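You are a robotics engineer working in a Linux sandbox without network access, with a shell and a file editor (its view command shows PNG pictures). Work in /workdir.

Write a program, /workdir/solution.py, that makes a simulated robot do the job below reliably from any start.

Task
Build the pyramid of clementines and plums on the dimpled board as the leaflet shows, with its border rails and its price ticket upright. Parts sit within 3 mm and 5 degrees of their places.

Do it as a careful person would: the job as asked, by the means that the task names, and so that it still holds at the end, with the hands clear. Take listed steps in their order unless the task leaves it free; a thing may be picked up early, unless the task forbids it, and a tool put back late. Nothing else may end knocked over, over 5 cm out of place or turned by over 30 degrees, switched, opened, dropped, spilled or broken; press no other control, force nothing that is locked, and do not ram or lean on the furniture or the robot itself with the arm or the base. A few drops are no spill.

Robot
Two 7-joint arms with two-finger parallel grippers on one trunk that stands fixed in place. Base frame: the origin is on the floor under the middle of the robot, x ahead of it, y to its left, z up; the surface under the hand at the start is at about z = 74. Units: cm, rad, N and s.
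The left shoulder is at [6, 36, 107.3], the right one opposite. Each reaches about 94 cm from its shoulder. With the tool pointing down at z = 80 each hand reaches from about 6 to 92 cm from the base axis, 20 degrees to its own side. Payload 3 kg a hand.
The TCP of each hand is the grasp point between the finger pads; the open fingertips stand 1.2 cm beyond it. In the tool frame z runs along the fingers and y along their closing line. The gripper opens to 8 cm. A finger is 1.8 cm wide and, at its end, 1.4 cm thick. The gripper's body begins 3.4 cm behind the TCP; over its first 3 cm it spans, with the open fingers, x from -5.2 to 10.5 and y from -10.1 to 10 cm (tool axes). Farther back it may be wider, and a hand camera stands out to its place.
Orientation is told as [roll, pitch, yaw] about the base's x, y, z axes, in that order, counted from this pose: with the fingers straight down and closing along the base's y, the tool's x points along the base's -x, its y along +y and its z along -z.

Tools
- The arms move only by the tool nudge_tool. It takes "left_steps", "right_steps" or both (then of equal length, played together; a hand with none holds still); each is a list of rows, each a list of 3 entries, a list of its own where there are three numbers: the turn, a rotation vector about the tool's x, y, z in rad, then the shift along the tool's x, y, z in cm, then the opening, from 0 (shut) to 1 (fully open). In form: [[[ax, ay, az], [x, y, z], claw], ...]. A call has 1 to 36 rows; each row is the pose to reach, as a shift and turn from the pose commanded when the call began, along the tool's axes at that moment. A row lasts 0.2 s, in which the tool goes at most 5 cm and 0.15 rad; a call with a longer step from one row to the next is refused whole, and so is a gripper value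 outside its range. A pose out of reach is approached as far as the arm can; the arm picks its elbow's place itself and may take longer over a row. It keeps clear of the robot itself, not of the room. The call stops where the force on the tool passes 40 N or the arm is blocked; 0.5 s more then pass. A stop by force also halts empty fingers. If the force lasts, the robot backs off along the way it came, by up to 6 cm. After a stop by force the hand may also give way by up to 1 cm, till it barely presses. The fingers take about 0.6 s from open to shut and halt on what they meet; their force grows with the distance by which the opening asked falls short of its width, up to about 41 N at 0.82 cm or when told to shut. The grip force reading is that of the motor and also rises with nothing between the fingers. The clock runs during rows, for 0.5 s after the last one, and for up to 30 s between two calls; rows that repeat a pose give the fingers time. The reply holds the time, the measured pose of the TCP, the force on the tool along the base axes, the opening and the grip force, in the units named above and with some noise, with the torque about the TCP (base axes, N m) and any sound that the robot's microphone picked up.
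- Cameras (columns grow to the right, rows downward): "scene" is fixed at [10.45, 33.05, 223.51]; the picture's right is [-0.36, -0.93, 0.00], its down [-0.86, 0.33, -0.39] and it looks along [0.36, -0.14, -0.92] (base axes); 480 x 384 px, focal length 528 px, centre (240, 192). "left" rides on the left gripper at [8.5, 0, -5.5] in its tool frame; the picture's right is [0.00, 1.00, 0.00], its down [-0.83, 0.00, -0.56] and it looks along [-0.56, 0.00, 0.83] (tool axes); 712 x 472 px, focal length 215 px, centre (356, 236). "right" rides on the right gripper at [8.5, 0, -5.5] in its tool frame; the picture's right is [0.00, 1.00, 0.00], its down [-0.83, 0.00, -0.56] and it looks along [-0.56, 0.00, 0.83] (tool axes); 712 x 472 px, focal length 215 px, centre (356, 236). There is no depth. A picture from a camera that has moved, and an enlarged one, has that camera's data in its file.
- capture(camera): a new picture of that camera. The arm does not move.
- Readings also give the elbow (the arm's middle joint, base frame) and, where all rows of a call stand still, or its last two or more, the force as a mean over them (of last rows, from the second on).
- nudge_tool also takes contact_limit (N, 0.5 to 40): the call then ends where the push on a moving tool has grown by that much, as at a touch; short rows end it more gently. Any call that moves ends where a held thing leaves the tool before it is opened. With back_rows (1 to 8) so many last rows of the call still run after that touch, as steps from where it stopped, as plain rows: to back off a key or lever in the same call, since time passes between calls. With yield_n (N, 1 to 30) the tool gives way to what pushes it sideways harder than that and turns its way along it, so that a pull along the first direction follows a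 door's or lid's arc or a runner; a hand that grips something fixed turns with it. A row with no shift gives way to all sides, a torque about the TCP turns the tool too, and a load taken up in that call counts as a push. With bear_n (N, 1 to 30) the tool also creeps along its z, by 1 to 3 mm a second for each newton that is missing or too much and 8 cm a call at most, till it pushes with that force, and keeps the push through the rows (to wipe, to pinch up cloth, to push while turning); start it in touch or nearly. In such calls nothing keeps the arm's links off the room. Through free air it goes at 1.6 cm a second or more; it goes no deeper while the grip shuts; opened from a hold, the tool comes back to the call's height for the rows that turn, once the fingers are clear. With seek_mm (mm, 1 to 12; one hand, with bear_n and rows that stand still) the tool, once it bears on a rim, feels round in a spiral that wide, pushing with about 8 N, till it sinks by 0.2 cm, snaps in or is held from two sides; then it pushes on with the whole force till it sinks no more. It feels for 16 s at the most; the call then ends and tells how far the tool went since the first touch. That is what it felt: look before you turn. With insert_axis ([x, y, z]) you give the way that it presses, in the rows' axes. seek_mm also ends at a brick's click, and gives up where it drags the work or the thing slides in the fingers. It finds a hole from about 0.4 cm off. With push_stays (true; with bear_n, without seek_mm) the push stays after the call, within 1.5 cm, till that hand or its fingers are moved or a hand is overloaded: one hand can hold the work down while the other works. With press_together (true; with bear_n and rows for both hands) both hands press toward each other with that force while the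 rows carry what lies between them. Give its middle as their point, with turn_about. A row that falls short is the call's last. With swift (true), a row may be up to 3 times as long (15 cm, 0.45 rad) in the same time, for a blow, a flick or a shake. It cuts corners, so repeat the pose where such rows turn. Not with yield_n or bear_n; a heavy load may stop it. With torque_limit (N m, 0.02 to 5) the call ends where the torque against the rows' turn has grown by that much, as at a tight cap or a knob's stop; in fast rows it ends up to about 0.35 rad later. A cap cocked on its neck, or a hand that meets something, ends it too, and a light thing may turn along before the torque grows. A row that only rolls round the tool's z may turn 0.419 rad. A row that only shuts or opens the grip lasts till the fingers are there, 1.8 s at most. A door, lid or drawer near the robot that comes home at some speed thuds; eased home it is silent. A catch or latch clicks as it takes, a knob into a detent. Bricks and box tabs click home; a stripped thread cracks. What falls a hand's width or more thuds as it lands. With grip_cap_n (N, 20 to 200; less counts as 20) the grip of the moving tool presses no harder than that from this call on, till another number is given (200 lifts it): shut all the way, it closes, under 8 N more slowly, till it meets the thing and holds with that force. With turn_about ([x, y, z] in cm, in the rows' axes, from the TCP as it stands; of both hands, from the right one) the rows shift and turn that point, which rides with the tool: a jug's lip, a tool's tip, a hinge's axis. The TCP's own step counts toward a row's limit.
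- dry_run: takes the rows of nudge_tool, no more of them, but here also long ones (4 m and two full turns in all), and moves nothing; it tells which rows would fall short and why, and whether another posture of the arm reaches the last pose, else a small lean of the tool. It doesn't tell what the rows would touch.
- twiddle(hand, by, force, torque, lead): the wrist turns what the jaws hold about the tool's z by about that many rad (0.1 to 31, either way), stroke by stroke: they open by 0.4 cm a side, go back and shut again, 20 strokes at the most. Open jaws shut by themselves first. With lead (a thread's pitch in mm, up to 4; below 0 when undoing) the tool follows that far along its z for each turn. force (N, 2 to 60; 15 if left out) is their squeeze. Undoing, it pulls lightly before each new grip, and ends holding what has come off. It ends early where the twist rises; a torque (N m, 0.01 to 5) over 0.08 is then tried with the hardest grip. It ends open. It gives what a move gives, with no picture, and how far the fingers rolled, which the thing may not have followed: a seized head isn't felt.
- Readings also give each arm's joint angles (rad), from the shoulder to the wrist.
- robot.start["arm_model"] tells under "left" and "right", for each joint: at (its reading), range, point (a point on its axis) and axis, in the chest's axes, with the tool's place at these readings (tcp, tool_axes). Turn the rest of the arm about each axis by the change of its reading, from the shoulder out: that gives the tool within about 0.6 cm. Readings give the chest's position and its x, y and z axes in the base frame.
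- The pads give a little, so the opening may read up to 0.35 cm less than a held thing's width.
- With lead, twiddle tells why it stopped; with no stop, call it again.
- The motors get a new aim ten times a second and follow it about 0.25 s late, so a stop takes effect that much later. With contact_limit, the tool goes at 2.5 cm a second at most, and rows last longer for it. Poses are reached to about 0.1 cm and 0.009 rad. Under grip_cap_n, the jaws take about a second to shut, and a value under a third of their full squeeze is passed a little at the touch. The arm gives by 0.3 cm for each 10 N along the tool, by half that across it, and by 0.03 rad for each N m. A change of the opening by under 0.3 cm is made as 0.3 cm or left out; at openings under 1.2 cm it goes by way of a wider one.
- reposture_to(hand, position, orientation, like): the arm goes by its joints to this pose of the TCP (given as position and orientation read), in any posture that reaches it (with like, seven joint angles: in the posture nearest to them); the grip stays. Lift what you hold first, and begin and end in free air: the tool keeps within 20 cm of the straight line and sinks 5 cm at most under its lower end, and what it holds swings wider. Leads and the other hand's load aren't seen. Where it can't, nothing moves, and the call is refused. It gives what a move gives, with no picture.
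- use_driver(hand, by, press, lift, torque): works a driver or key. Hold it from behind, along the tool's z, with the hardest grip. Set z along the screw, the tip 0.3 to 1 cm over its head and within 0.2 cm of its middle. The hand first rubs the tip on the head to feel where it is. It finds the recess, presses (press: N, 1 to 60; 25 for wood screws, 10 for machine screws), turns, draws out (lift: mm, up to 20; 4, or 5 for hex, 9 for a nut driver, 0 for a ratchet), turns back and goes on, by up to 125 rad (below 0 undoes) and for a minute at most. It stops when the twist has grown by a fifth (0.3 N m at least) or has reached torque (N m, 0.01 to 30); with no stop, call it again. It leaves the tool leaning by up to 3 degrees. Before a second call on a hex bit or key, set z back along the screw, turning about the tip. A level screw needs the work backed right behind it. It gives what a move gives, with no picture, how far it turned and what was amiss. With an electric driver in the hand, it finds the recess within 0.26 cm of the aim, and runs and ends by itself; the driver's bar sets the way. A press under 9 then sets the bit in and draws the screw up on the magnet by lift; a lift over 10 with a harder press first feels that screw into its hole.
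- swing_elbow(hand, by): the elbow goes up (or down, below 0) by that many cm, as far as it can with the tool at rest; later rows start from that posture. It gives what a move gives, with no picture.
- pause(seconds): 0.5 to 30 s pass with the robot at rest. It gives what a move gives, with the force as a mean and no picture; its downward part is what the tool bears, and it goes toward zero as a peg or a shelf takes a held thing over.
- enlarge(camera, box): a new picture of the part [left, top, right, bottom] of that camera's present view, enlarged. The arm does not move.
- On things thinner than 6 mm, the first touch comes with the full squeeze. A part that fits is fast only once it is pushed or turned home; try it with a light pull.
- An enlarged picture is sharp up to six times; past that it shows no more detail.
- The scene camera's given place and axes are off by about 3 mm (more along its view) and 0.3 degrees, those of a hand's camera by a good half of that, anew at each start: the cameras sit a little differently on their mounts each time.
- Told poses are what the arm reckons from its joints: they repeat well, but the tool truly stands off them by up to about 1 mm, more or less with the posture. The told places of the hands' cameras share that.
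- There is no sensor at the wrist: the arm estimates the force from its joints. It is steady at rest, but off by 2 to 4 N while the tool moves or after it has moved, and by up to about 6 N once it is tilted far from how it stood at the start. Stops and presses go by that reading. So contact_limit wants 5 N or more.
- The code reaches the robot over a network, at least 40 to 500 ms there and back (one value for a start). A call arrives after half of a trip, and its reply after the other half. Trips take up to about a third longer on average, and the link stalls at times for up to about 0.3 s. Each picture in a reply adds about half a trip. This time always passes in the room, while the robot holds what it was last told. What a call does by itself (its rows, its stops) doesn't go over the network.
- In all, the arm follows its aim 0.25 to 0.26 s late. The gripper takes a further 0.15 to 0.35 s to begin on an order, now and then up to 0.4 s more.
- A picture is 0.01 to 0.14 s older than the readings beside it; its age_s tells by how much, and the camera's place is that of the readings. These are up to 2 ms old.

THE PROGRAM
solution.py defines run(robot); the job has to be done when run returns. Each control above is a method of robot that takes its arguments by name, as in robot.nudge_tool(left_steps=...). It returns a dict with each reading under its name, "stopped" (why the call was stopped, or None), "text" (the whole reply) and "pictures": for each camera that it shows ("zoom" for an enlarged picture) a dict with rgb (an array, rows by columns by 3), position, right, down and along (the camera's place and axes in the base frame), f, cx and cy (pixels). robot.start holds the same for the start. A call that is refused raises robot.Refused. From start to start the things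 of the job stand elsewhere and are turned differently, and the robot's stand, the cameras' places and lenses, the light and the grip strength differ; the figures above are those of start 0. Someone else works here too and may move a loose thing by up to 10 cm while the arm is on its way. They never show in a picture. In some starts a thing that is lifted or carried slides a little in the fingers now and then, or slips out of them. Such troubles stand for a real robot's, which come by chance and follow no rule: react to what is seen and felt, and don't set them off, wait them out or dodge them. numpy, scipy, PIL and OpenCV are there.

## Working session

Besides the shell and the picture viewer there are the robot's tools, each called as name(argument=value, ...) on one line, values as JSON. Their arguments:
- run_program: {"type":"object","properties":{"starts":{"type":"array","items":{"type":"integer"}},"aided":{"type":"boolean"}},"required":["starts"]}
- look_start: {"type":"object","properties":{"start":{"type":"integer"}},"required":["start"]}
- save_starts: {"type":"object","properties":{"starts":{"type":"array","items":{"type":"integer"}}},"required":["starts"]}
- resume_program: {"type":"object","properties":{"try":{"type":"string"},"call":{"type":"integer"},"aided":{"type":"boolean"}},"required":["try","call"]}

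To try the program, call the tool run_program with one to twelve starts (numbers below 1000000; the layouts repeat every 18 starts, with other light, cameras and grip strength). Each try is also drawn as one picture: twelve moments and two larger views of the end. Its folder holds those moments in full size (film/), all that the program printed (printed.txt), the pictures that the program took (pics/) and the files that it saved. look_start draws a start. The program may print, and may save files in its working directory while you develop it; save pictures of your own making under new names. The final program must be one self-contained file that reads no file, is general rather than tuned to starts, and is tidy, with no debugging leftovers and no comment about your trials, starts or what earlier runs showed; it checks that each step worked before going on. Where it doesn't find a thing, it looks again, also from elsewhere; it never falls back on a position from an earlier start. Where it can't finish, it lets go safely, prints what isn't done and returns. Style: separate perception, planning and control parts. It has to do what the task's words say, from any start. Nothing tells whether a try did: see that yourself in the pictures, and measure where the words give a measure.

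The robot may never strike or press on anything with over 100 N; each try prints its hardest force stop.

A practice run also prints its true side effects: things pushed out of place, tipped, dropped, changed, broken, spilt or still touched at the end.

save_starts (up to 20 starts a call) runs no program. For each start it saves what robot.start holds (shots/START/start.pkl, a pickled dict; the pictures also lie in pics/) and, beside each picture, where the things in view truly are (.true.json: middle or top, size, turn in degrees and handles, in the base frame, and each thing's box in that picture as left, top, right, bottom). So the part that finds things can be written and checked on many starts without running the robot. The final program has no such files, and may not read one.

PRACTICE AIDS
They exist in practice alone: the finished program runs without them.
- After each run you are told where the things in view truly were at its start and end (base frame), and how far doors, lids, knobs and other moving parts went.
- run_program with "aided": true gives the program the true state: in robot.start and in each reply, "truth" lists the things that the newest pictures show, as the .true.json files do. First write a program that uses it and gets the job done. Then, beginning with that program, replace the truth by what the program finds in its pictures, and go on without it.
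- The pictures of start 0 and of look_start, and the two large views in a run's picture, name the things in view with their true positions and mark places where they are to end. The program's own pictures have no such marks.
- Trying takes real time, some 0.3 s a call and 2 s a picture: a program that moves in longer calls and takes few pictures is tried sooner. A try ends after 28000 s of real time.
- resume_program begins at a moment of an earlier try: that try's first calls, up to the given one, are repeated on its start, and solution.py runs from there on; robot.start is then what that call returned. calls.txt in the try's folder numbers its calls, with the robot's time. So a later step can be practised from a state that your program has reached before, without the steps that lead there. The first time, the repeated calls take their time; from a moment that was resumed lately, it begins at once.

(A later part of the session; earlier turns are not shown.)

View /workdir/view/m_scene0.png

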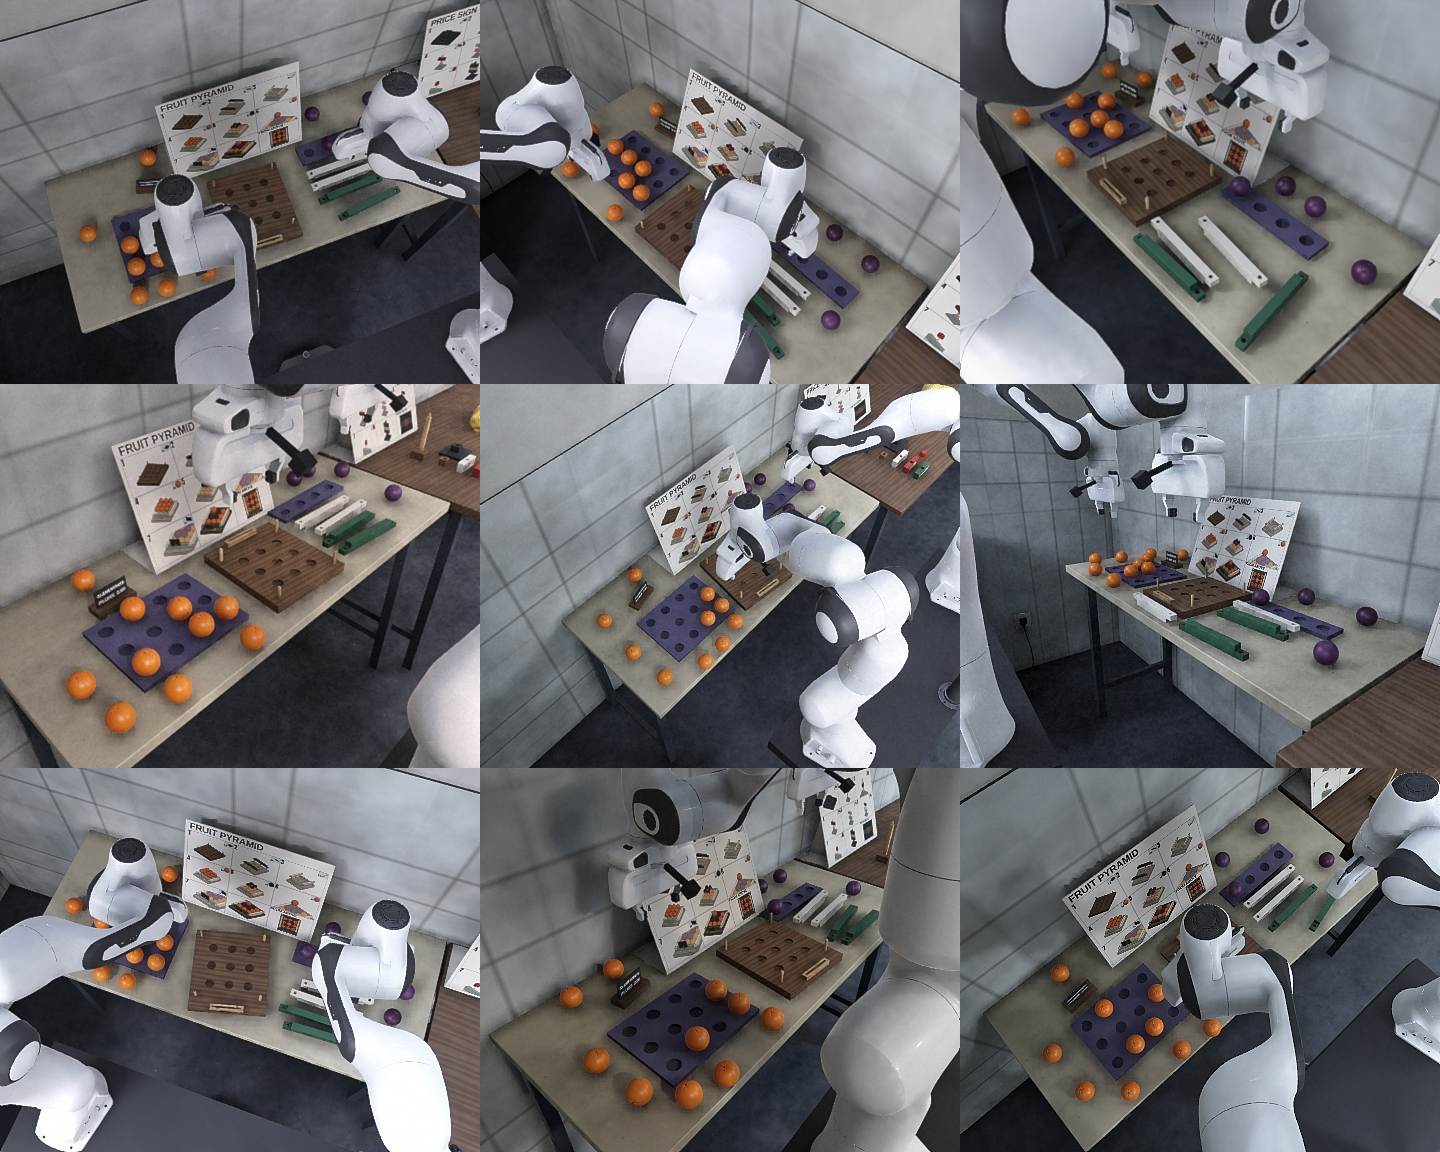

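View /workdir/view/m_scene1.png

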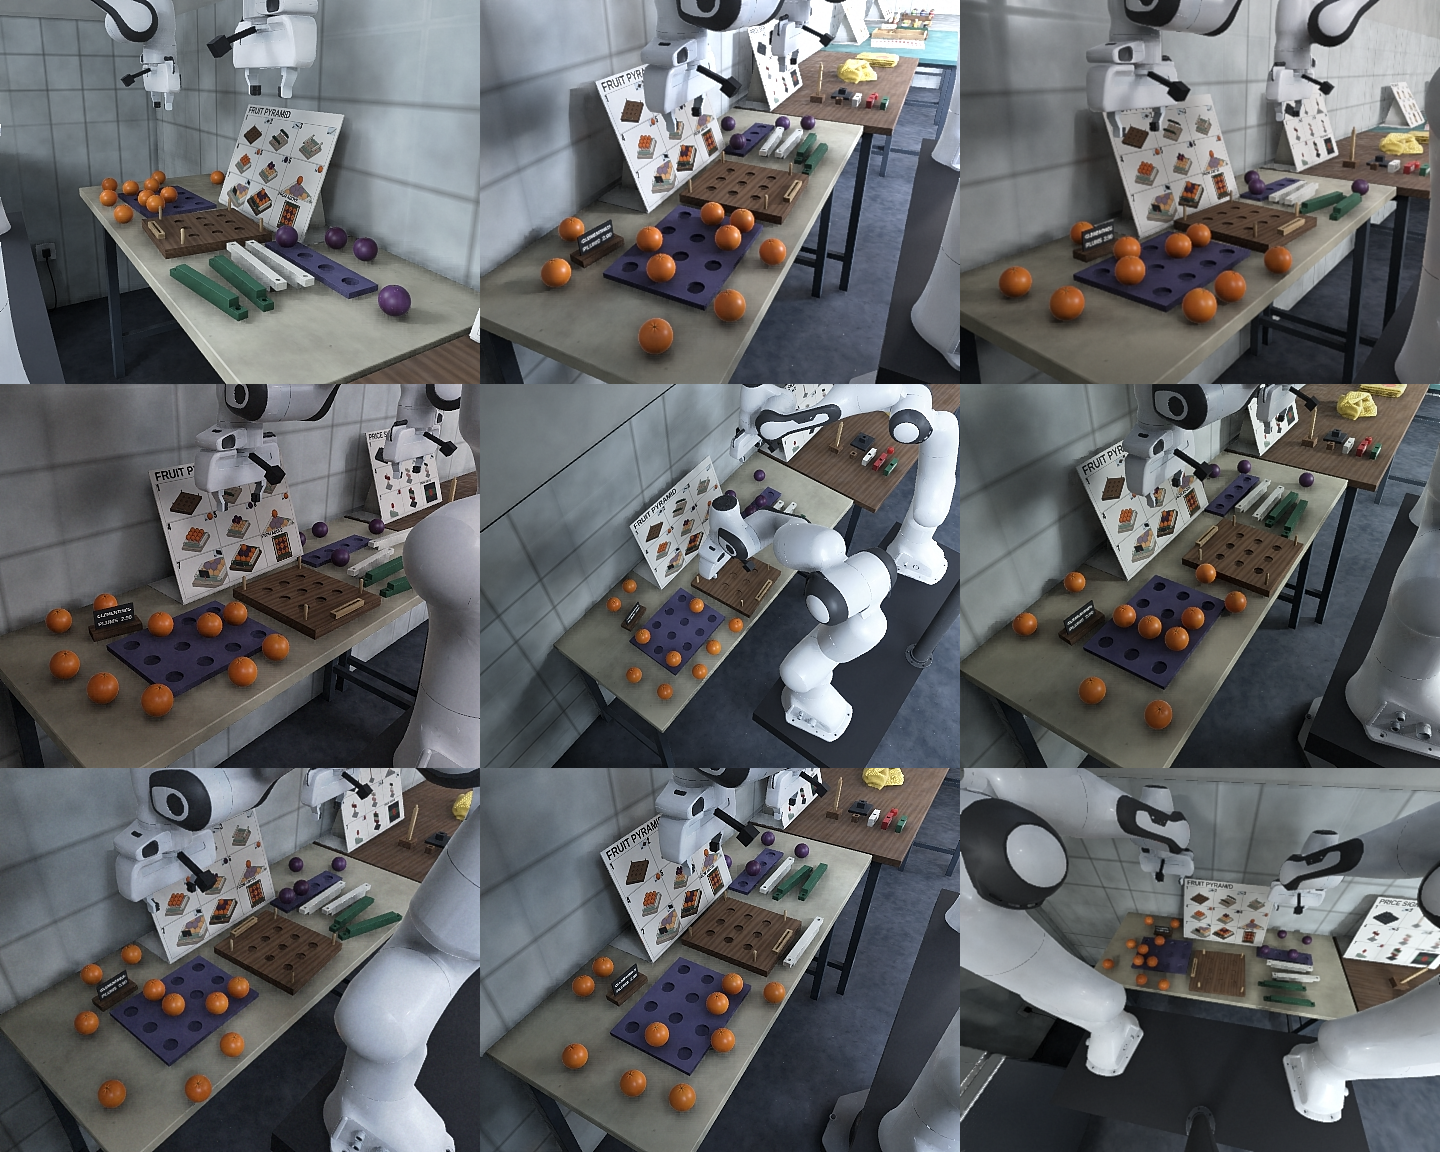

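View /workdir/view/m_hand0.png

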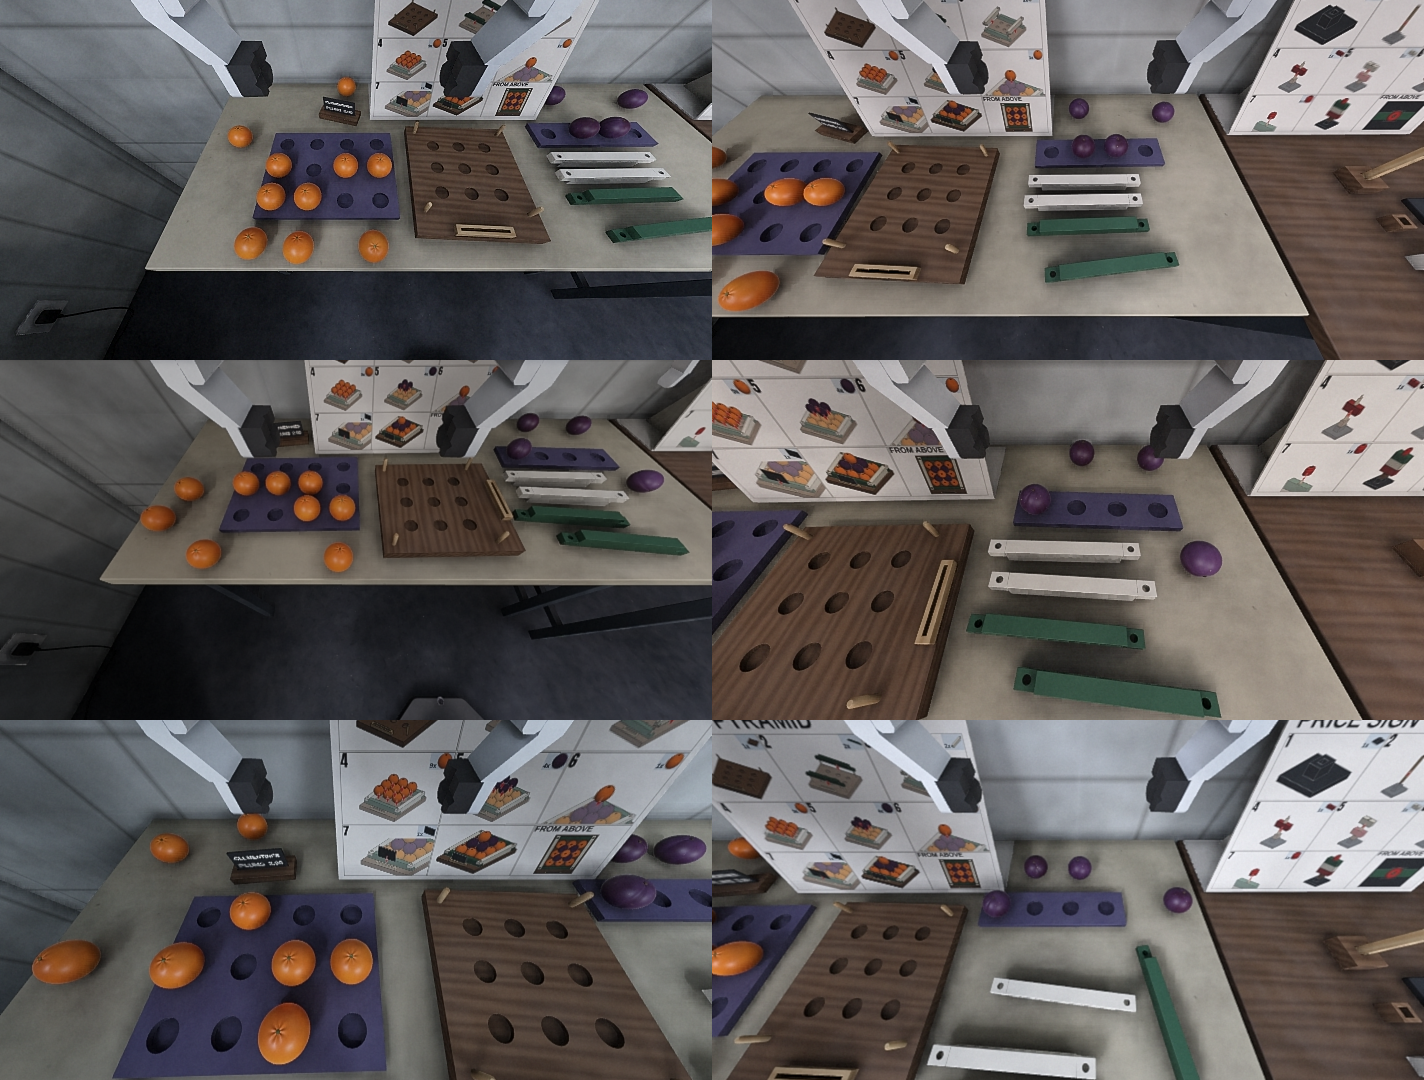

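```bash
cd /workdir; cat > dev/lib0.py <<'E'
import numpy as np, cv2, pickle
from scipy.spatial.transform import Rotation as Rot
from PIL import Image
R0=np.diag([-1.,1,-1])
def rot(yaw=0,pitch=0,roll=0): return Rot.from_euler('xyz',[roll,pitch,yaw]).as_matrix()@R0
class A:
    def __init__(s,robot,hand):
        s.r=robot;s.h=hand;s.last=robot.start
        s.p=np.array(robot.start[hand+'_position'],float)
        o=robot.start[hand+'_orientation']; s.R=rot(o[2],o[1],o[0]); s.g=1.0
    def go(s,p,R=None,g=None,step=4.0,**kw):
        p=np.array(p,float);R=s.R if R is None else R; g=s.g if g is None else g
        d=s.R.T@(p-s.p); rv=Rot.from_matrix(s.R.T@R).as_rotvec()
        n=int(max(1,np.ceil(np.linalg.norm(d)/step),np.ceil(np.linalg.norm(rv)/0.14)))
        rows=[[(rv*k/n).tolist(),(d*k/n).tolist(),g] for k in range(1,n+1)]
        r=s.r.nudge_tool(**{s.h+'_steps':rows},**kw)
        s.p=p;s.R=R;s.g=g;s.last=r
        print(r['text'],list(r.get('pictures',{}).keys()))
        return r
def proj(c,P):
    d=np.array(P,float)-c['position']
    return np.array([c['cx']+c['f']*(d@c['right'])/(d@c['along']),c['cy']+c['f']*(d@c['down'])/(d@c['along'])]).T
def save(name,pic,flip=True):
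    im=pic['rgb']
    Image.fromarray(im[::-1,::-1] if flip else im).save(name+'.png')
    pickle.dump(pic,open(name+'.pkl','wb'))
E
cat dev/lib0.py > solution.py; cat >> solution.py <<'E'
def run(robot):
    L=A(robot,'left');R=A(robot,'right')
    print(robot.start.keys()); print(robot.start.get('truth'))
    R.go([50,-35,108])
    L.go([52,8,104],rot(0,-0.5))
    r=robot.capture(camera='left'); c=r['pictures']['left']; save('leaf',c); print(r['text'])
    print(r.get('truth'))
    # leaflet zooms
    z=robot.enlarge(camera='left',box=[236,160,476,400]); print(z['text'], {k:(v if k!='rgb' else v.shape) for k,v in z['pictures']['zoom'].items()}); save('leafz',z['pictures']['zoom'])
    L.go([66,8,98],rot(0,-0.5))
    r=robot.capture(camera='left'); c=r['pictures']['left']; save('leaf2',c)
    L.go([52,8,104],rot(0,0))
    L.go([60,8,95],rot(0,0.4))
    r=robot.capture(camera='left'); c=r['pictures']['left']; save('board',c)
E
```

```text
(no output)
```

run_program(starts=[0], aided=true)

```text
start 0: the program ran to its end; ended at 10 s after 9 calls; force stops 0; side effects: none; picture: runs/003_start0/film.png
truly, at the start (base frame, cm): dimpled display board middle [62.3, 8.2, 76.7], turned -93.0 degrees; green border rail middle [51.6, -25.6, 75.4], turned -84.0 degrees; green border rail middle [57.9, -22.1, 75.4], turned -88.0 degrees; white border rail middle [62.3, -21.3, 75.4], turned -89.0 degrees; white border rail middle [66.4, -21.7, 75.4], turned -90.0 degrees; clementine middle [57.0, 46.3, 77.1], turned -161.0 degrees; clementine middle [57.0, 39.5, 77.1], turned -160.0 degrees; clementine middle [48.3, 40.0, 76.4], turned 46.0 degrees; clementine middle [48.5, 27.6, 76.4], turned -134.0 degrees; clementine middle [63.7, 46.2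, 77.1], turned -71.0 degrees; clementine middle [48.9, 48.1, 76.4], turned 1.0 degrees; clementine middle [63.7, 32.6, 77.1], turned 57.0 degrees; clementine middle [63.8, 25.8, 77.1], turned -74.0 degrees; clementine middle [71.9, 56.8, 76.4], turned -7.0 degrees; clementine middle [89.5, 33.2, 76.4], turned 53.0 degrees; plum middle [85.9, -21.3, 76.4], turned -134.0 degrees
truly, at the end (base frame, cm): dimpled display board middle [62.3, 8.2, 76.7], turned -93.0 degrees; green border rail middle [51.6, -25.6, 75.4], turned -84.0 degrees; green border rail middle [57.9, -22.1, 75.4], turned -88.0 degrees; white border rail middle [62.3, -21.3, 75.4], turned -89.0 degrees; white border rail middle [66.4, -21.7, 75.4], turned -90.0 degrees; clementine middle [57.0, 46.3, 77.1], turned -161.0 degrees; clementine middle [57.0, 39.5, 77.1], turned -160.0 degrees; clementine middle [48.3, 40.0, 76.4], turned 46.0 degrees; clementine middle [48.5, 27.6, 76.4], turned -134.0 degrees; clementine middle [63.7, 46.2, 77.1], turned -71.0 degrees; clementine middle [48.9, 48.1, 76.4], turned 1.0 degrees; clementine middle [63.7, 32.6, 77.1], turned 57.0 degrees; clementine middle [63.8, 25.8, 77.1], turned -74.0 degrees; clementine middle [71.9, 56.8, 76.4], turned -7.0 degrees; clementine middle [89.5, 33.2, 76.4], turned 53.0 degrees; plum middle [85.9, -21.3, 76.4], turned -134.0 degrees
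  8.902e-01]), 'along': array([ 8.902e-01, -1.000e-04, -4.556e-01]), 'f': 422.0, 'cx': 356.0, 'cy': 149.5, 'age_s': 0.036, 'rgb': (472, 712, 3)}
t: 6.1
left_position: [65.86, 7.91, 98.07]
left_orientation: [0.0, -0.501, 0.0]
left_contact_force: [-1.4, 0.2, 0.4]
left_moment: [0.16, -0.08, -0.21]
left_finger_gap: 8.0
left_finger_force: 0.0
left_joint angles: [0.021, 0.328, 0.431, 2.04, -0.808, 0.454, 1.077]
left_elbow: [23.22, 32.22, 134.79]
right_position: [49.99, -35.01, 107.99]
right_orientation: [0.0, 0.0, 0.001]
right_contact_force: [1.9, 0.1, -1.8]
right_moment: [-0.02, 0.31, -0.02]
right_finger_gap: 8.0
right_finger_force: 0.0
right_joint angles: [0.098, -0.332, -0.07, 2.402, -0.026, 1.07, 0.042]
right_elbow: [3.5, -36.81, 139.9]
left joints allow a turn about the tool's z of: [4.887, -1.047]
chest position: [-0.01, -0.0, 107.31]
chest axes: [[1.0, 0.0, -0.0001], [0.0, 1.0, 0.0], [0.0001, 0.0, 1.0]] []
t: 8.5
left_position: [52.04, 8.03, 103.98]
left_orientation: [-0.002, 0.002, -0.003]
left_contact_force: [-0.1, -0.7, 2.2]
left_moment: [0.12, 0.05, -0.11]
left_finger_gap: 8.0
left_finger_force: 0.0
left_joint angles: [-0.117, 0.009, 0.661, 2.145, -0.002, 0.991, 0.543]
left_elbow: [13.31, 31.8, 138.79]
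right_position: [49.97, -35.02, 108.0]
right_orientation: [0.0, 0.0, 0.001]
right_contact_force: [1.7, 0.3, -2.8]
right_moment: [0.05, 0.22, 0.07]
right_finger_gap: 8.0
right_finger_force: 0.1
right_joint angles: [0.098, -0.332, -0.07, 2.402, -0.026, 1.07, 0.042]
right_elbow: [3.5, -36.81, 139.9]
left joints allow a turn about the tool's z of: [4.189, -1.396]
chest position: [-0.03, -0.0, 107.31]
chest axes: [[1.0, 0.0, 0.0001], [0.0, 1.0, 0.0], [-0.0001, 0.0, 1.0]] []
t: 9.9
left_position: [60.01, 8.01, 95.0]
left_orientation: [-0.002, 0.403, -0.007]
left_contact_force: [-1.1, -0.9, -0.6]
left_moment: [0.05, -0.01, -0.02]
left_finger_gap: 8.0
left_finger_force: 0.1
left_joint angles: [-0.037, 0.602, 0.572, 1.599, -0.122, 1.386, 0.546]
left_elbow: [29.79, 32.4, 129.41]
right_position: [49.94, -35.02, 108.03]
right_orientation: [0.0, -0.002, 0.001]
right_contact_force: [0.0, -0.3, -0.1]
right_moment: [0.2, 0.22, 0.11]
right_finger_gap: 8.0
right_finger_force: 0.0
right_joint angles: [0.096, -0.333, -0.07, 2.402, -0.026, 1.07, 0.044]
right_elbow: [3.5, -36.81, 139.9]
left joints allow a turn about the tool's z of: [4.712, -1.571]
chest position: [-0.06, -0.01, 107.31]
chest axes: [[1.0, -0.0001, 0.0004], [0.0001, 1.0, 0.0001], [-0.0004, -0.0001, 1.0]] []
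```

```bash
cd /workdir; ls -R runs/003_start0; cat runs/003_start0/calls.txt; head -c 7000 runs/003_start0/printed.txt | tail -c 4500
```

```text
runs/003_start0:
board.pkl
board.png
calls.txt
film
film.png
leaf.pkl
leaf.png
leaf2.pkl
leaf2.png
leafz.pkl
leafz.png
pics
printed.txt
solution.py

runs/003_start0/film:
00_0s.png
01_0s.png
02_0s.png
03_6s.png
04_6s.png
05_6s.png
06_6s.png
07_6s.png
08_6s.png
09_10s.png
10_10s.png
11_10s.png

runs/003_start0/pics:
000_left.json
000_left.png
000_right.json
000_right.png
000_scene.json
000_scene.png
003_left.json
003_left.png
004_zoom.json
004_zoom.png
007_left.json
007_left.png
010_left.json
010_left.png
1 1.6 s nudge_tool
2 3.4 s nudge_tool
3 3.5 s capture
4 3.8 s enlarge
5 6.1 s nudge_tool
6 6.2 s capture
7 8.5 s nudge_tool
8 9.9 s nudge_tool
9 9.9 s capture
 5.0, 5.0], 'yaw': -134.0, 'tilt': 13, 'foot_top_z': [73.1, 79.7]}]
t: 1.6
left_position: [49.0, 30.46, 108.9]
left_orientation: [0.0, 0.0, -0.001]
left_contact_force: [0.0, -0.2, 0.4]
left_moment: [0.01, 0.05, 0.05]
left_finger_gap: 8.0
left_finger_force: 0.0
left_joint angles: [0.096, -0.36, 0.03, 2.403, 0.01, 1.098, 0.117]
left_elbow: [2.6, 36.1, 139.8]
right_position: [49.95, -34.99, 108.0]
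right_orientation: [0.003, -0.002, 0.002]
right_contact_force: [0.6, 0.5, -1.2]
right_moment: [-0.01, 0.2, 0.0]
right_finger_gap: 8.0
right_finger_force: 0.0
right_joint angles: [0.098, -0.333, -0.072, 2.405, -0.023, 1.07, 0.04]
right_elbow: [3.5, -36.81, 139.9]
right joints allow a turn about the tool's z of: [2.094, -4.538]
chest position: [-0.01, 0.02, 107.31]
chest axes: [[1.0, -0.0001, -0.0001], [0.0001, 1.0, -0.0002], [0.0001, 0.0002, 1.0]] []
t: 3.4
left_position: [51.89, 7.94, 103.98]
left_orientation: [0.0, -0.499, 0.0]
left_contact_force: [-1.4, 0.1, 0.5]
left_moment: [0.07, -0.03, -0.23]
left_finger_gap: 8.0
left_finger_force: 0.0
left_joint angles: [0.054, -0.154, 0.511, 2.449, -0.457, 0.442, 0.955]
left_elbow: [8.1, 31.79, 139.6]
right_position: [49.99, -35.0, 107.99]
right_orientation: [0.0, 0.0, 0.001]
right_contact_force: [0.6, -0.1, -1.0]
right_moment: [0.06, 0.3, 0.01]
right_finger_gap: 8.0
right_finger_force: 0.1
right_joint angles: [0.098, -0.332, -0.07, 2.402, -0.026, 1.07, 0.044]
right_elbow: [3.5, -36.81, 139.9]
left joints allow a turn about the tool's z of: [4.712, -2.269]
chest position: [-0.01, -0.01, 107.31]
chest axes: [[1.0, -0.0001, -0.0001], [0.0001, 1.0, 0.0001], [0.0001, -0.0001, 1.0]] []
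taken
[{'name': 'dimpled display board', 'centre': [62.3, 8.2, 76.7], 'size': [22.4, 25.0, 5.5], 'yaw': -93.0, 'tilt': 0, 'foot_top_z': [74.0, 79.5]}, {'name': 'green border rail', 'centre': [51.6, -25.6, 75.4], 'size': [21.2, 2.0, 2.8], 'yaw': -84.0, 'tilt': 0, 'foot_top_z': [74.0, 76.8]}, {'name': 'green border rail', 'centre': [57.9, -22.1, 75.4], 'size': [21.2, 2.0, 2.8], 'yaw': -88.0, 'tilt': 0, 'foot_top_z': [74.0, 76.8]}, {'name': 'white border rail', 'centre': [62.3, -21.3, 75.4], 'size': [21.2, 2.0, 2.8], 'yaw': -89.0, 'tilt': 0, 'foot_top_z': [74.0, 76.8]}, {'name': 'white border rail', 'centre': [66.4, -21.7, 75.4], 'size': [21.2, 2.0, 2.8], 'yaw': -90.0, 'tilt': 0, 'foot_top_z': [74.0, 76.8]}, {'name': 'clementine', 'centre': [57.0, 46.3, 77.1], 'size': [5.0, 5.0, 5.0], 'yaw': -161.0, 'tilt': 1, 'foot_top_z': [74.6, 79.7]}, {'name': 'clementine', 'centre': [57.0, 39.5, 77.1], 'size': [5.0, 5.0, 5.0], 'yaw': -160.0, 'tilt': 1, 'foot_top_z': [74.6, 79.7]}, {'name': 'clementine', 'centre': [48.3, 40.0, 76.4], 'size': [5.0, 5.0, 5.0], 'yaw': 46.0, 'tilt': 24, 'foot_top_z': [72.7, 80.2]}, {'name': 'clementine', 'centre': [48.5, 27.6, 76.4], 'size': [5.0, 5.0, 5.0], 'yaw': -134.0, 'tilt': 13, 'foot_top_z': [73.1, 79.7]}, {'name': 'clementine', 'centre': [63.7, 46.2, 77.1], 'size': [5.0, 5.0, 5.0], 'yaw': -71.0, 'tilt': 1, 'foot_top_z': [74.6, 79.7]}, {'name': 'clementine', 'centre': [48.9, 48.1, 76.4], 'size': [5.0, 5.0, 5.0], 'yaw': 1.0, 'tilt': 13, 'foot_top_z': [73.1, 79.7]}, {'name': 'clementine', 'centre': [63.7, 32.6, 77.1], 'size': [5.0, 5.0, 5.0], 'yaw': 57.0, 'tilt': 2, 'foot_top_z': [74.5, 79.7]}, {'name': 'clementine', 'centre': [63.8, 25.8, 77.1], 'size': [5.0, 5.0, 5.0], 'yaw': -74.0, 'tilt': 1, 'foot_top_z': [74.5, 79.7]}, {'name': 'clementine', 'centre':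 [71.9, 56.8, 76.4], 'size': [5.0, 5.0, 5.0], 'yaw': -7.0, 'tilt': 13, 'foot_top_z': [73.1, 79.7]}, {'name': 'clementine', 'centre': [89.5, 33.2, 76.4], 'size': [5.0, 5.0, 5.0], 'yaw': 53.0, 'tilt': 13, 'foot_top_z': [73.1, 79.7]}, {'name': 'plum', 'centre': [85.9, -21.3, 76.4], 'size': [5.0, 5.0, 5.0], 'yaw': -134.0, 'tilt': 13, 'foot_top_z': [73.1, 79.7]}]
1.97 times; it has an f, cx and cy of its own {'position': array([ 41.75,   7.94, 104.73]), 'right': array([1.e-04, 1.e+00, 1.e-04]), 'down': array([ 4.556e-01, -1.000e-04,  8.902e-01]), 'along': array([ 8.902e-01, -1.000e-04, -4.556e-01]), 'f': 422.0, 'cx': 356.0, 'cy': 149.5, 'age_s': 0.036, 'rgb': (472, 712, 3)}
t: 6.1
left_position: [65.86, 7.91, 98.07]
left_orientation: [0.0, -0.501, 0.0]
left_contact_force: [-1.4, 0.2, 0.4]
left_moment: [0.16, -0.08, -0.21]
left_finger_gap: 8.0
left_finger_force: 0.0
left_joint angles: [0.021, 0.328, 0.431, 2.04, -0.808, 0.454, 1.077]
left_elbow: [23.22, 32.22, 134.79]
right_position: [49.99, -35.01, 107.99]
right_orientation: [0.0, 0.0, 0.001]
r
```

View /workdir/runs/003_start0/film.png

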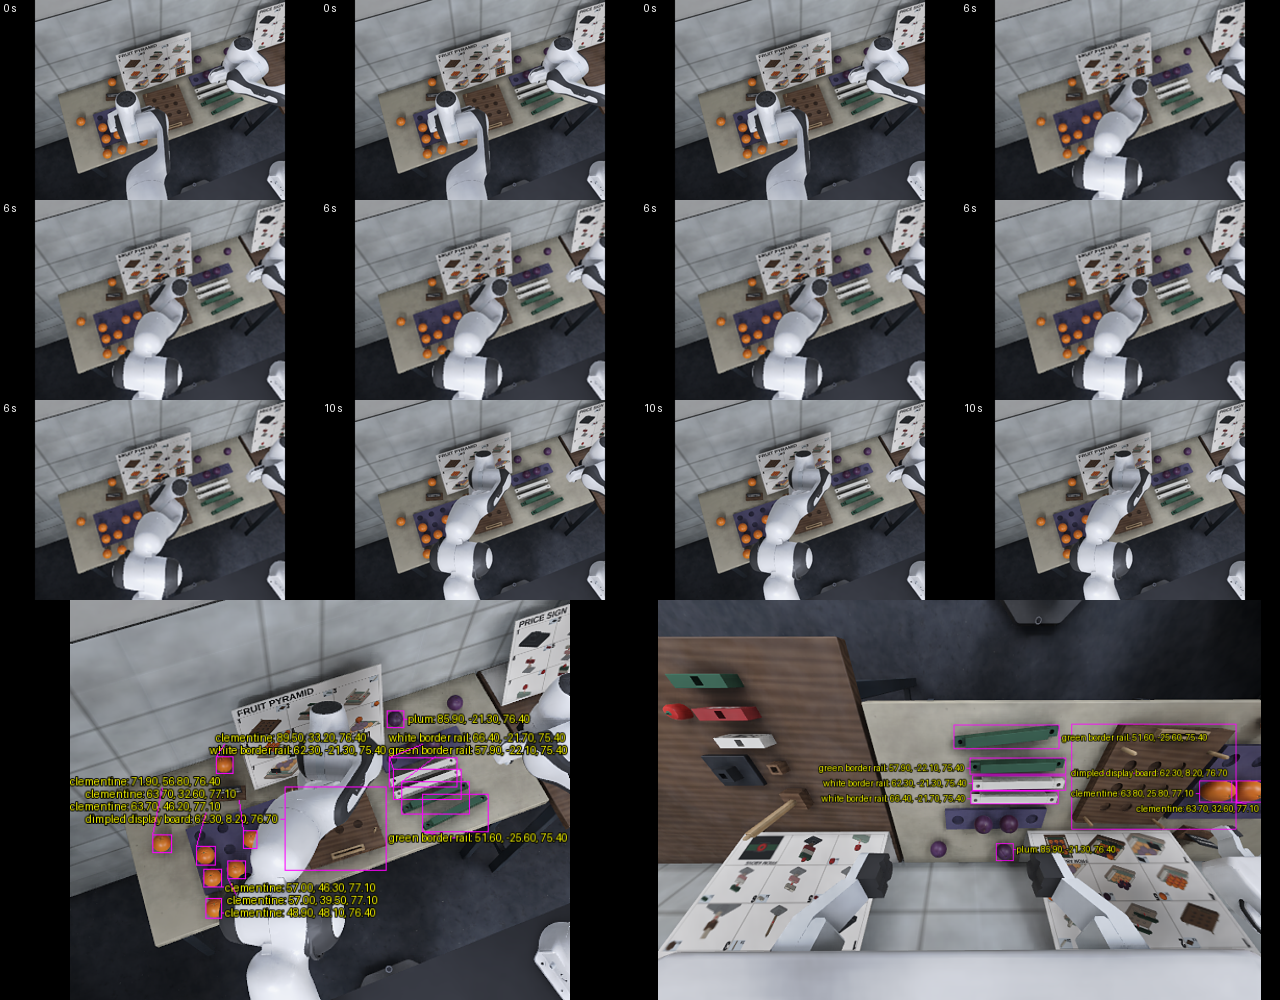

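View /workdir/runs/003_start0/leaf2.png

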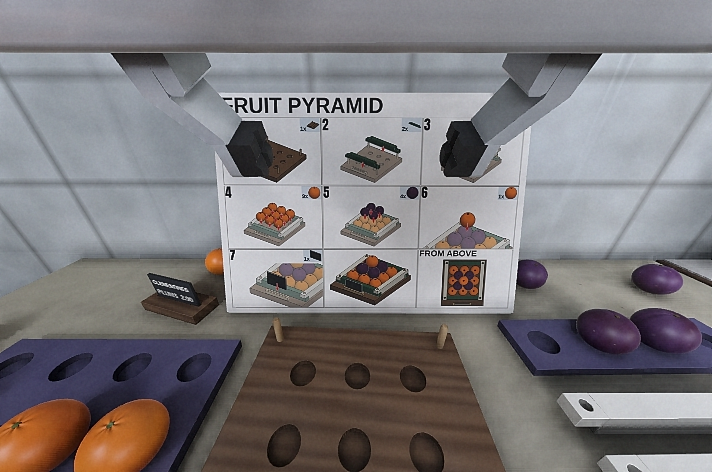

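View /workdir/runs/003_start0/leafz.png

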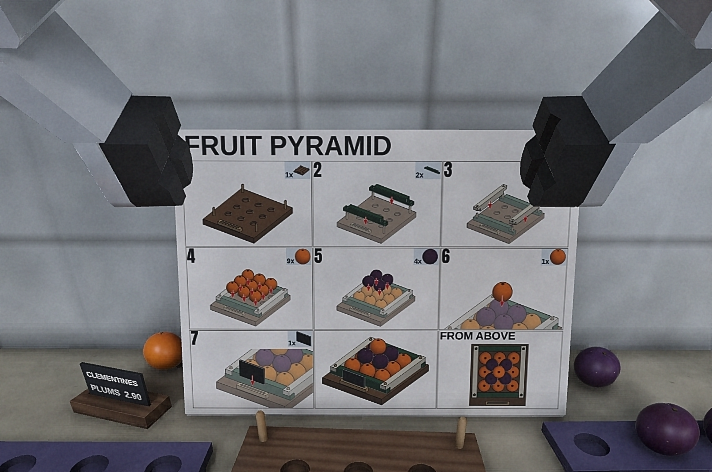

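View /workdir/runs/003_start0/board.png

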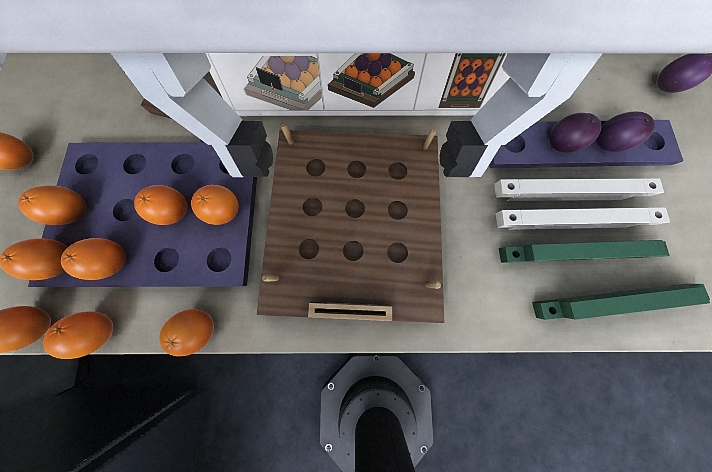

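```bash
cd /workdir; cat dev/lib0.py > solution.py; cat >> solution.py <<'E'
def zoom(robot,cam,name,u,v,w):
    # u,v in flipped picture
    u=712-u;v=472-v;h=w*472/712
    z=robot.enlarge(camera=cam,box=[int(u-w/2),int(v-h/2),int(u+w/2),int(v+h/2)]); save(name,z['pictures']['zoom'])
def zp(robot,cam,name,P,w):
    c=robot.capture(camera=cam)['pictures'][cam]; save(name+'_full',c)
    u,v=proj(c,P); zoom(robot,cam,name,712-u,472-v,w)
def run(robot):
    L=A(robot,'left');R=A(robot,'right')
    R.go([50,-35,108])
    L.go([52,8,104],rot(0,-0.5))
    L.go([66,8,98],rot(0,-0.5))
    for n,(u,v) in enumerate([(372,150),(274,218),(372,218),(467,218),(277,278),(372,278),(465,278)]):
        zoom(robot,'left',f'p{n}',u,v,118)
    L.go([66,3,98],rot(0,-0.5))
    zoom(robot,'left',f'p7',420,150,150)
    L.go([60,8,100],rot(0,0))
    L.go([62,8,90],rot(0,0.3))
    zp(robot,'left','b0',[62,8,76],300)
    zp(robot,'left','b1',[51,8,76],160)
    L.go([62,8,100],rot(0,0))
    L.go([74,33,92],rot(0,0))
    zp(robot,'left','t0',[81,33,78],150)
    L.go([81,33,92],rot(0,0.3))
    zp(robot,'left','t1',[81,33,78],180)
    R.go([54,-25,88],rot(0,0))
    zp(robot,'right','r0',[58,-15,76],200)
    zp(robot,'right','r1',[62,-30,76],200)
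    R.go([54,-25,100],rot(0,0))
E
```

```text
(no output)
```

run_program(starts=[0])

```text
start 0: the program ran to its end; ended at 22 s after 31 calls; force stops 0; side effects: none; picture: runs/004_start0/film.png
truly, at the start (base frame, cm): dimpled display board middle [62.3, 8.2, 76.7], turned -93.0 degrees; green border rail middle [51.6, -25.6, 75.4], turned -84.0 degrees; green border rail middle [57.9, -22.1, 75.4], turned -88.0 degrees; white border rail middle [62.3, -21.3, 75.4], turned -89.0 degrees; white border rail middle [66.4, -21.7, 75.4], turned -90.0 degrees; clementine middle [57.0, 46.3, 77.1], turned -161.0 degrees; clementine middle [57.0, 39.5, 77.1], turned -160.0 degrees; clementine middle [48.3, 40.0, 76.4], turned 46.0 degrees; clementine middle [48.5, 27.6, 76.4], turned -134.0 degrees; clementine middle [63.7, 46.2, 77.1], turned -71.0 degrees; clementine middle [48.9, 48.1, 76.4], turned 1.0 degrees; clementine middle [63.7, 32.6, 77.1], turned 57.0 degrees; clementine middle [63.8, 25.8, 77.1], turned -74.0 degrees; clementine middle [71.9, 56.8, 76.4], turned -7.0 degrees; clementine middle [89.5, 33.2, 76.4], turned 53.0 degrees; plum middle [85.9, -21.3, 76.4], turned -134.0 degrees
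truly, at the end (base frame, cm): dimpled display board middle [62.3, 8.2, 76.7], turned -93.0 degrees; green border rail middle [51.6, -25.6, 75.4], turned -84.0 degrees; green border rail middle [57.9, -22.1, 75.4], turned -88.0 degrees; white border rail middle [62.3, -21.3, 75.4], turned -89.0 degrees; white border rail middle [66.4, -21.7, 75.4], turned -90.0 degrees; clementine middle [57.0, 46.3, 77.1], turned -161.0 degrees; clementine middle [63.7, 46.2, 77.1], turned -71.0 degrees; clementine middle [63.7, 32.6, 77.1], turned 57.0 degrees; clementine middle [63.8, 25.8, 77.1], turned -74.0 degrees; clementine middle [71.9, 56.8, 76.4], turned -7.0 degrees; clementine middle [89.5, 33.2, 76.4], turned 53.0 degrees; plum middle [85.9, -21.3, 76.4], turned -134.0 degrees; plum middle [73.9, -21.8, 77.1], turned -5.0 degrees; plum middle [74.0, -28.7, 77.1], turned 67.0 degrees; plum middle [84.6, -41.4, 76.4], turned 31.0 degrees; black price ticket middle [80.4, 34.7, 77.0], turned -106.0 degrees
001, -0.0002, 1.0]] []
t: 17.6
left_position: [80.22, 32.98, 92.0]
left_orientation: [-0.002, 0.265, -0.002]
left_contact_force: [-0.4, 0.0, 1.0]
left_moment: [-0.04, 0.0, -0.01]
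left_finger_gap: 8.0
left_finger_force: 0.0
left_joint angles: [-0.106, 1.14, 0.384, 0.653, -0.318, 1.653, 0.126]
left_elbow: [38.1, 36.28, 113.6]
left hand out of reach, approached as far as the arm can: row 3 (row 3: the arm is stretched; short by 0.7 cm and 0.035 rad)
right_position: [49.97, -35.04, 108.0]
right_orientation: [0.0, 0.0, 0.0]
right_contact_force: [2.6, -0.2, -0.1]
right_moment: [0.09, 0.47, 0.14]
right_finger_gap: 8.0
right_finger_force: 0.1
right_joint angles: [0.096, -0.332, -0.07, 2.402, -0.026, 1.07, 0.042]
right_elbow: [3.49, -36.8, 139.9]
left joints allow a turn about the tool's z of: [3.84, -1.92]
chest position: [-0.03, -0.01, 107.31]
chest axes: [[1.0, -0.0001, 0.0001], [0.0001, 1.0, 0.0], [-0.0001, 0.0, 1.0]] []
t: 19.9
left_position: [80.2, 32.97, 92.03]
left_orientation: [0.0, 0.265, -0.002]
left_contact_force: [-1.2, 1.6, 1.2]
left_moment: [-0.18, -0.15, -0.03]
left_finger_gap: 8.0
left_finger_force: 0.0
left_joint angles: [-0.105, 1.138, 0.384, 0.658, -0.318, 1.651, 0.126]
left_elbow: [38.01, 36.3, 113.59]
right_position: [53.99, -25.03, 87.96]
right_orientation: [-0.002, 0.002, 0.0]
right_contact_force: [1.1, -0.4, 0.3]
right_moment: [0.14, 0.17, 0.12]
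right_finger_gap: 8.0
right_finger_force: 0.1
right_joint angles: [0.187, 0.166, 0.037, 2.426, -0.012, 0.552, 0.234]
right_elbow: [19.1, -33.2, 137.12]
right joints allow a turn about the tool's z of: [1.92, -4.014]
chest position: [-0.05, -0.0, 107.31]
chest axes: [[1.0, 0.0, 0.0002], [0.0, 1.0, 0.0], [-0.0002, 0.0, 1.0]] []
t: 22.3
left_position: [80.23, 32.95, 91.99]
left_orientation: [-0.002, 0.267, -0.002]
left_contact_force: [-0.8, 1.0, 0.7]
left_moment: [-0.14, -0.16, -0.02]
left_finger_gap: 8.0
left_finger_force: 0.1
left_joint angles: [-0.105, 1.138, 0.382, 0.654, -0.318, 1.653, 0.126]
left_elbow: [38.01, 36.3, 113.59]
right_position: [53.93, -25.06, 100.01]
right_orientation: [0.0, 0.0, 0.0]
right_contact_force: [0.6, -0.4, -1.9]
right_moment: [0.01, 0.16, -0.02]
right_finger_gap: 8.0
right_finger_force: 0.0
right_joint angles: [0.182, -0.077, 0.042, 2.356, 0.003, 0.86, 0.222]
right_elbow: [11.6, -34.6, 139.39]
right joints allow a turn about the tool's z of: [1.745, -3.84]
chest position: [0.0, -0.0, 107.31]
chest axes: [[1.0, -0.0001, -0.0002], [0.0001, 1.0, 0.0], [0.0002, 0.0, 1.0]] []
```

```bash
cd /workdir; cat > dev/tile.py <<'E'
import sys,numpy as np
from PIL import Image
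out=sys.argv[1]; cols=int(sys.argv[2]); ims=[Image.open(f).convert('RGB') for f in sys.argv[3:]]
w=max(i.width for i in ims);h=max(i.height for i in ims)
rows=(len(ims)+cols-1)//cols
M=Image.new('RGB',(w*cols,h*rows))
for k,i in enumerate(ims): M.paste(i,((k%cols)*w,(k//cols)*h))
M.save(out)
E
d=runs/004_start0; python3 dev/tile.py view/a.png 2 $d/p0.png $d/p7.png $d/p1.png $d/p2.png;  python3 dev/tile.py view/b.png 2 $d/p3.png $d/p4.png $d/p5.png $d/p6.png; python3 dev/tile.py view/c.png 2 $d/b0.png $d/b1.png $d/t0.png $d/t1.png $d/r0.png $d/r1.png
```

```text
(no output)
```

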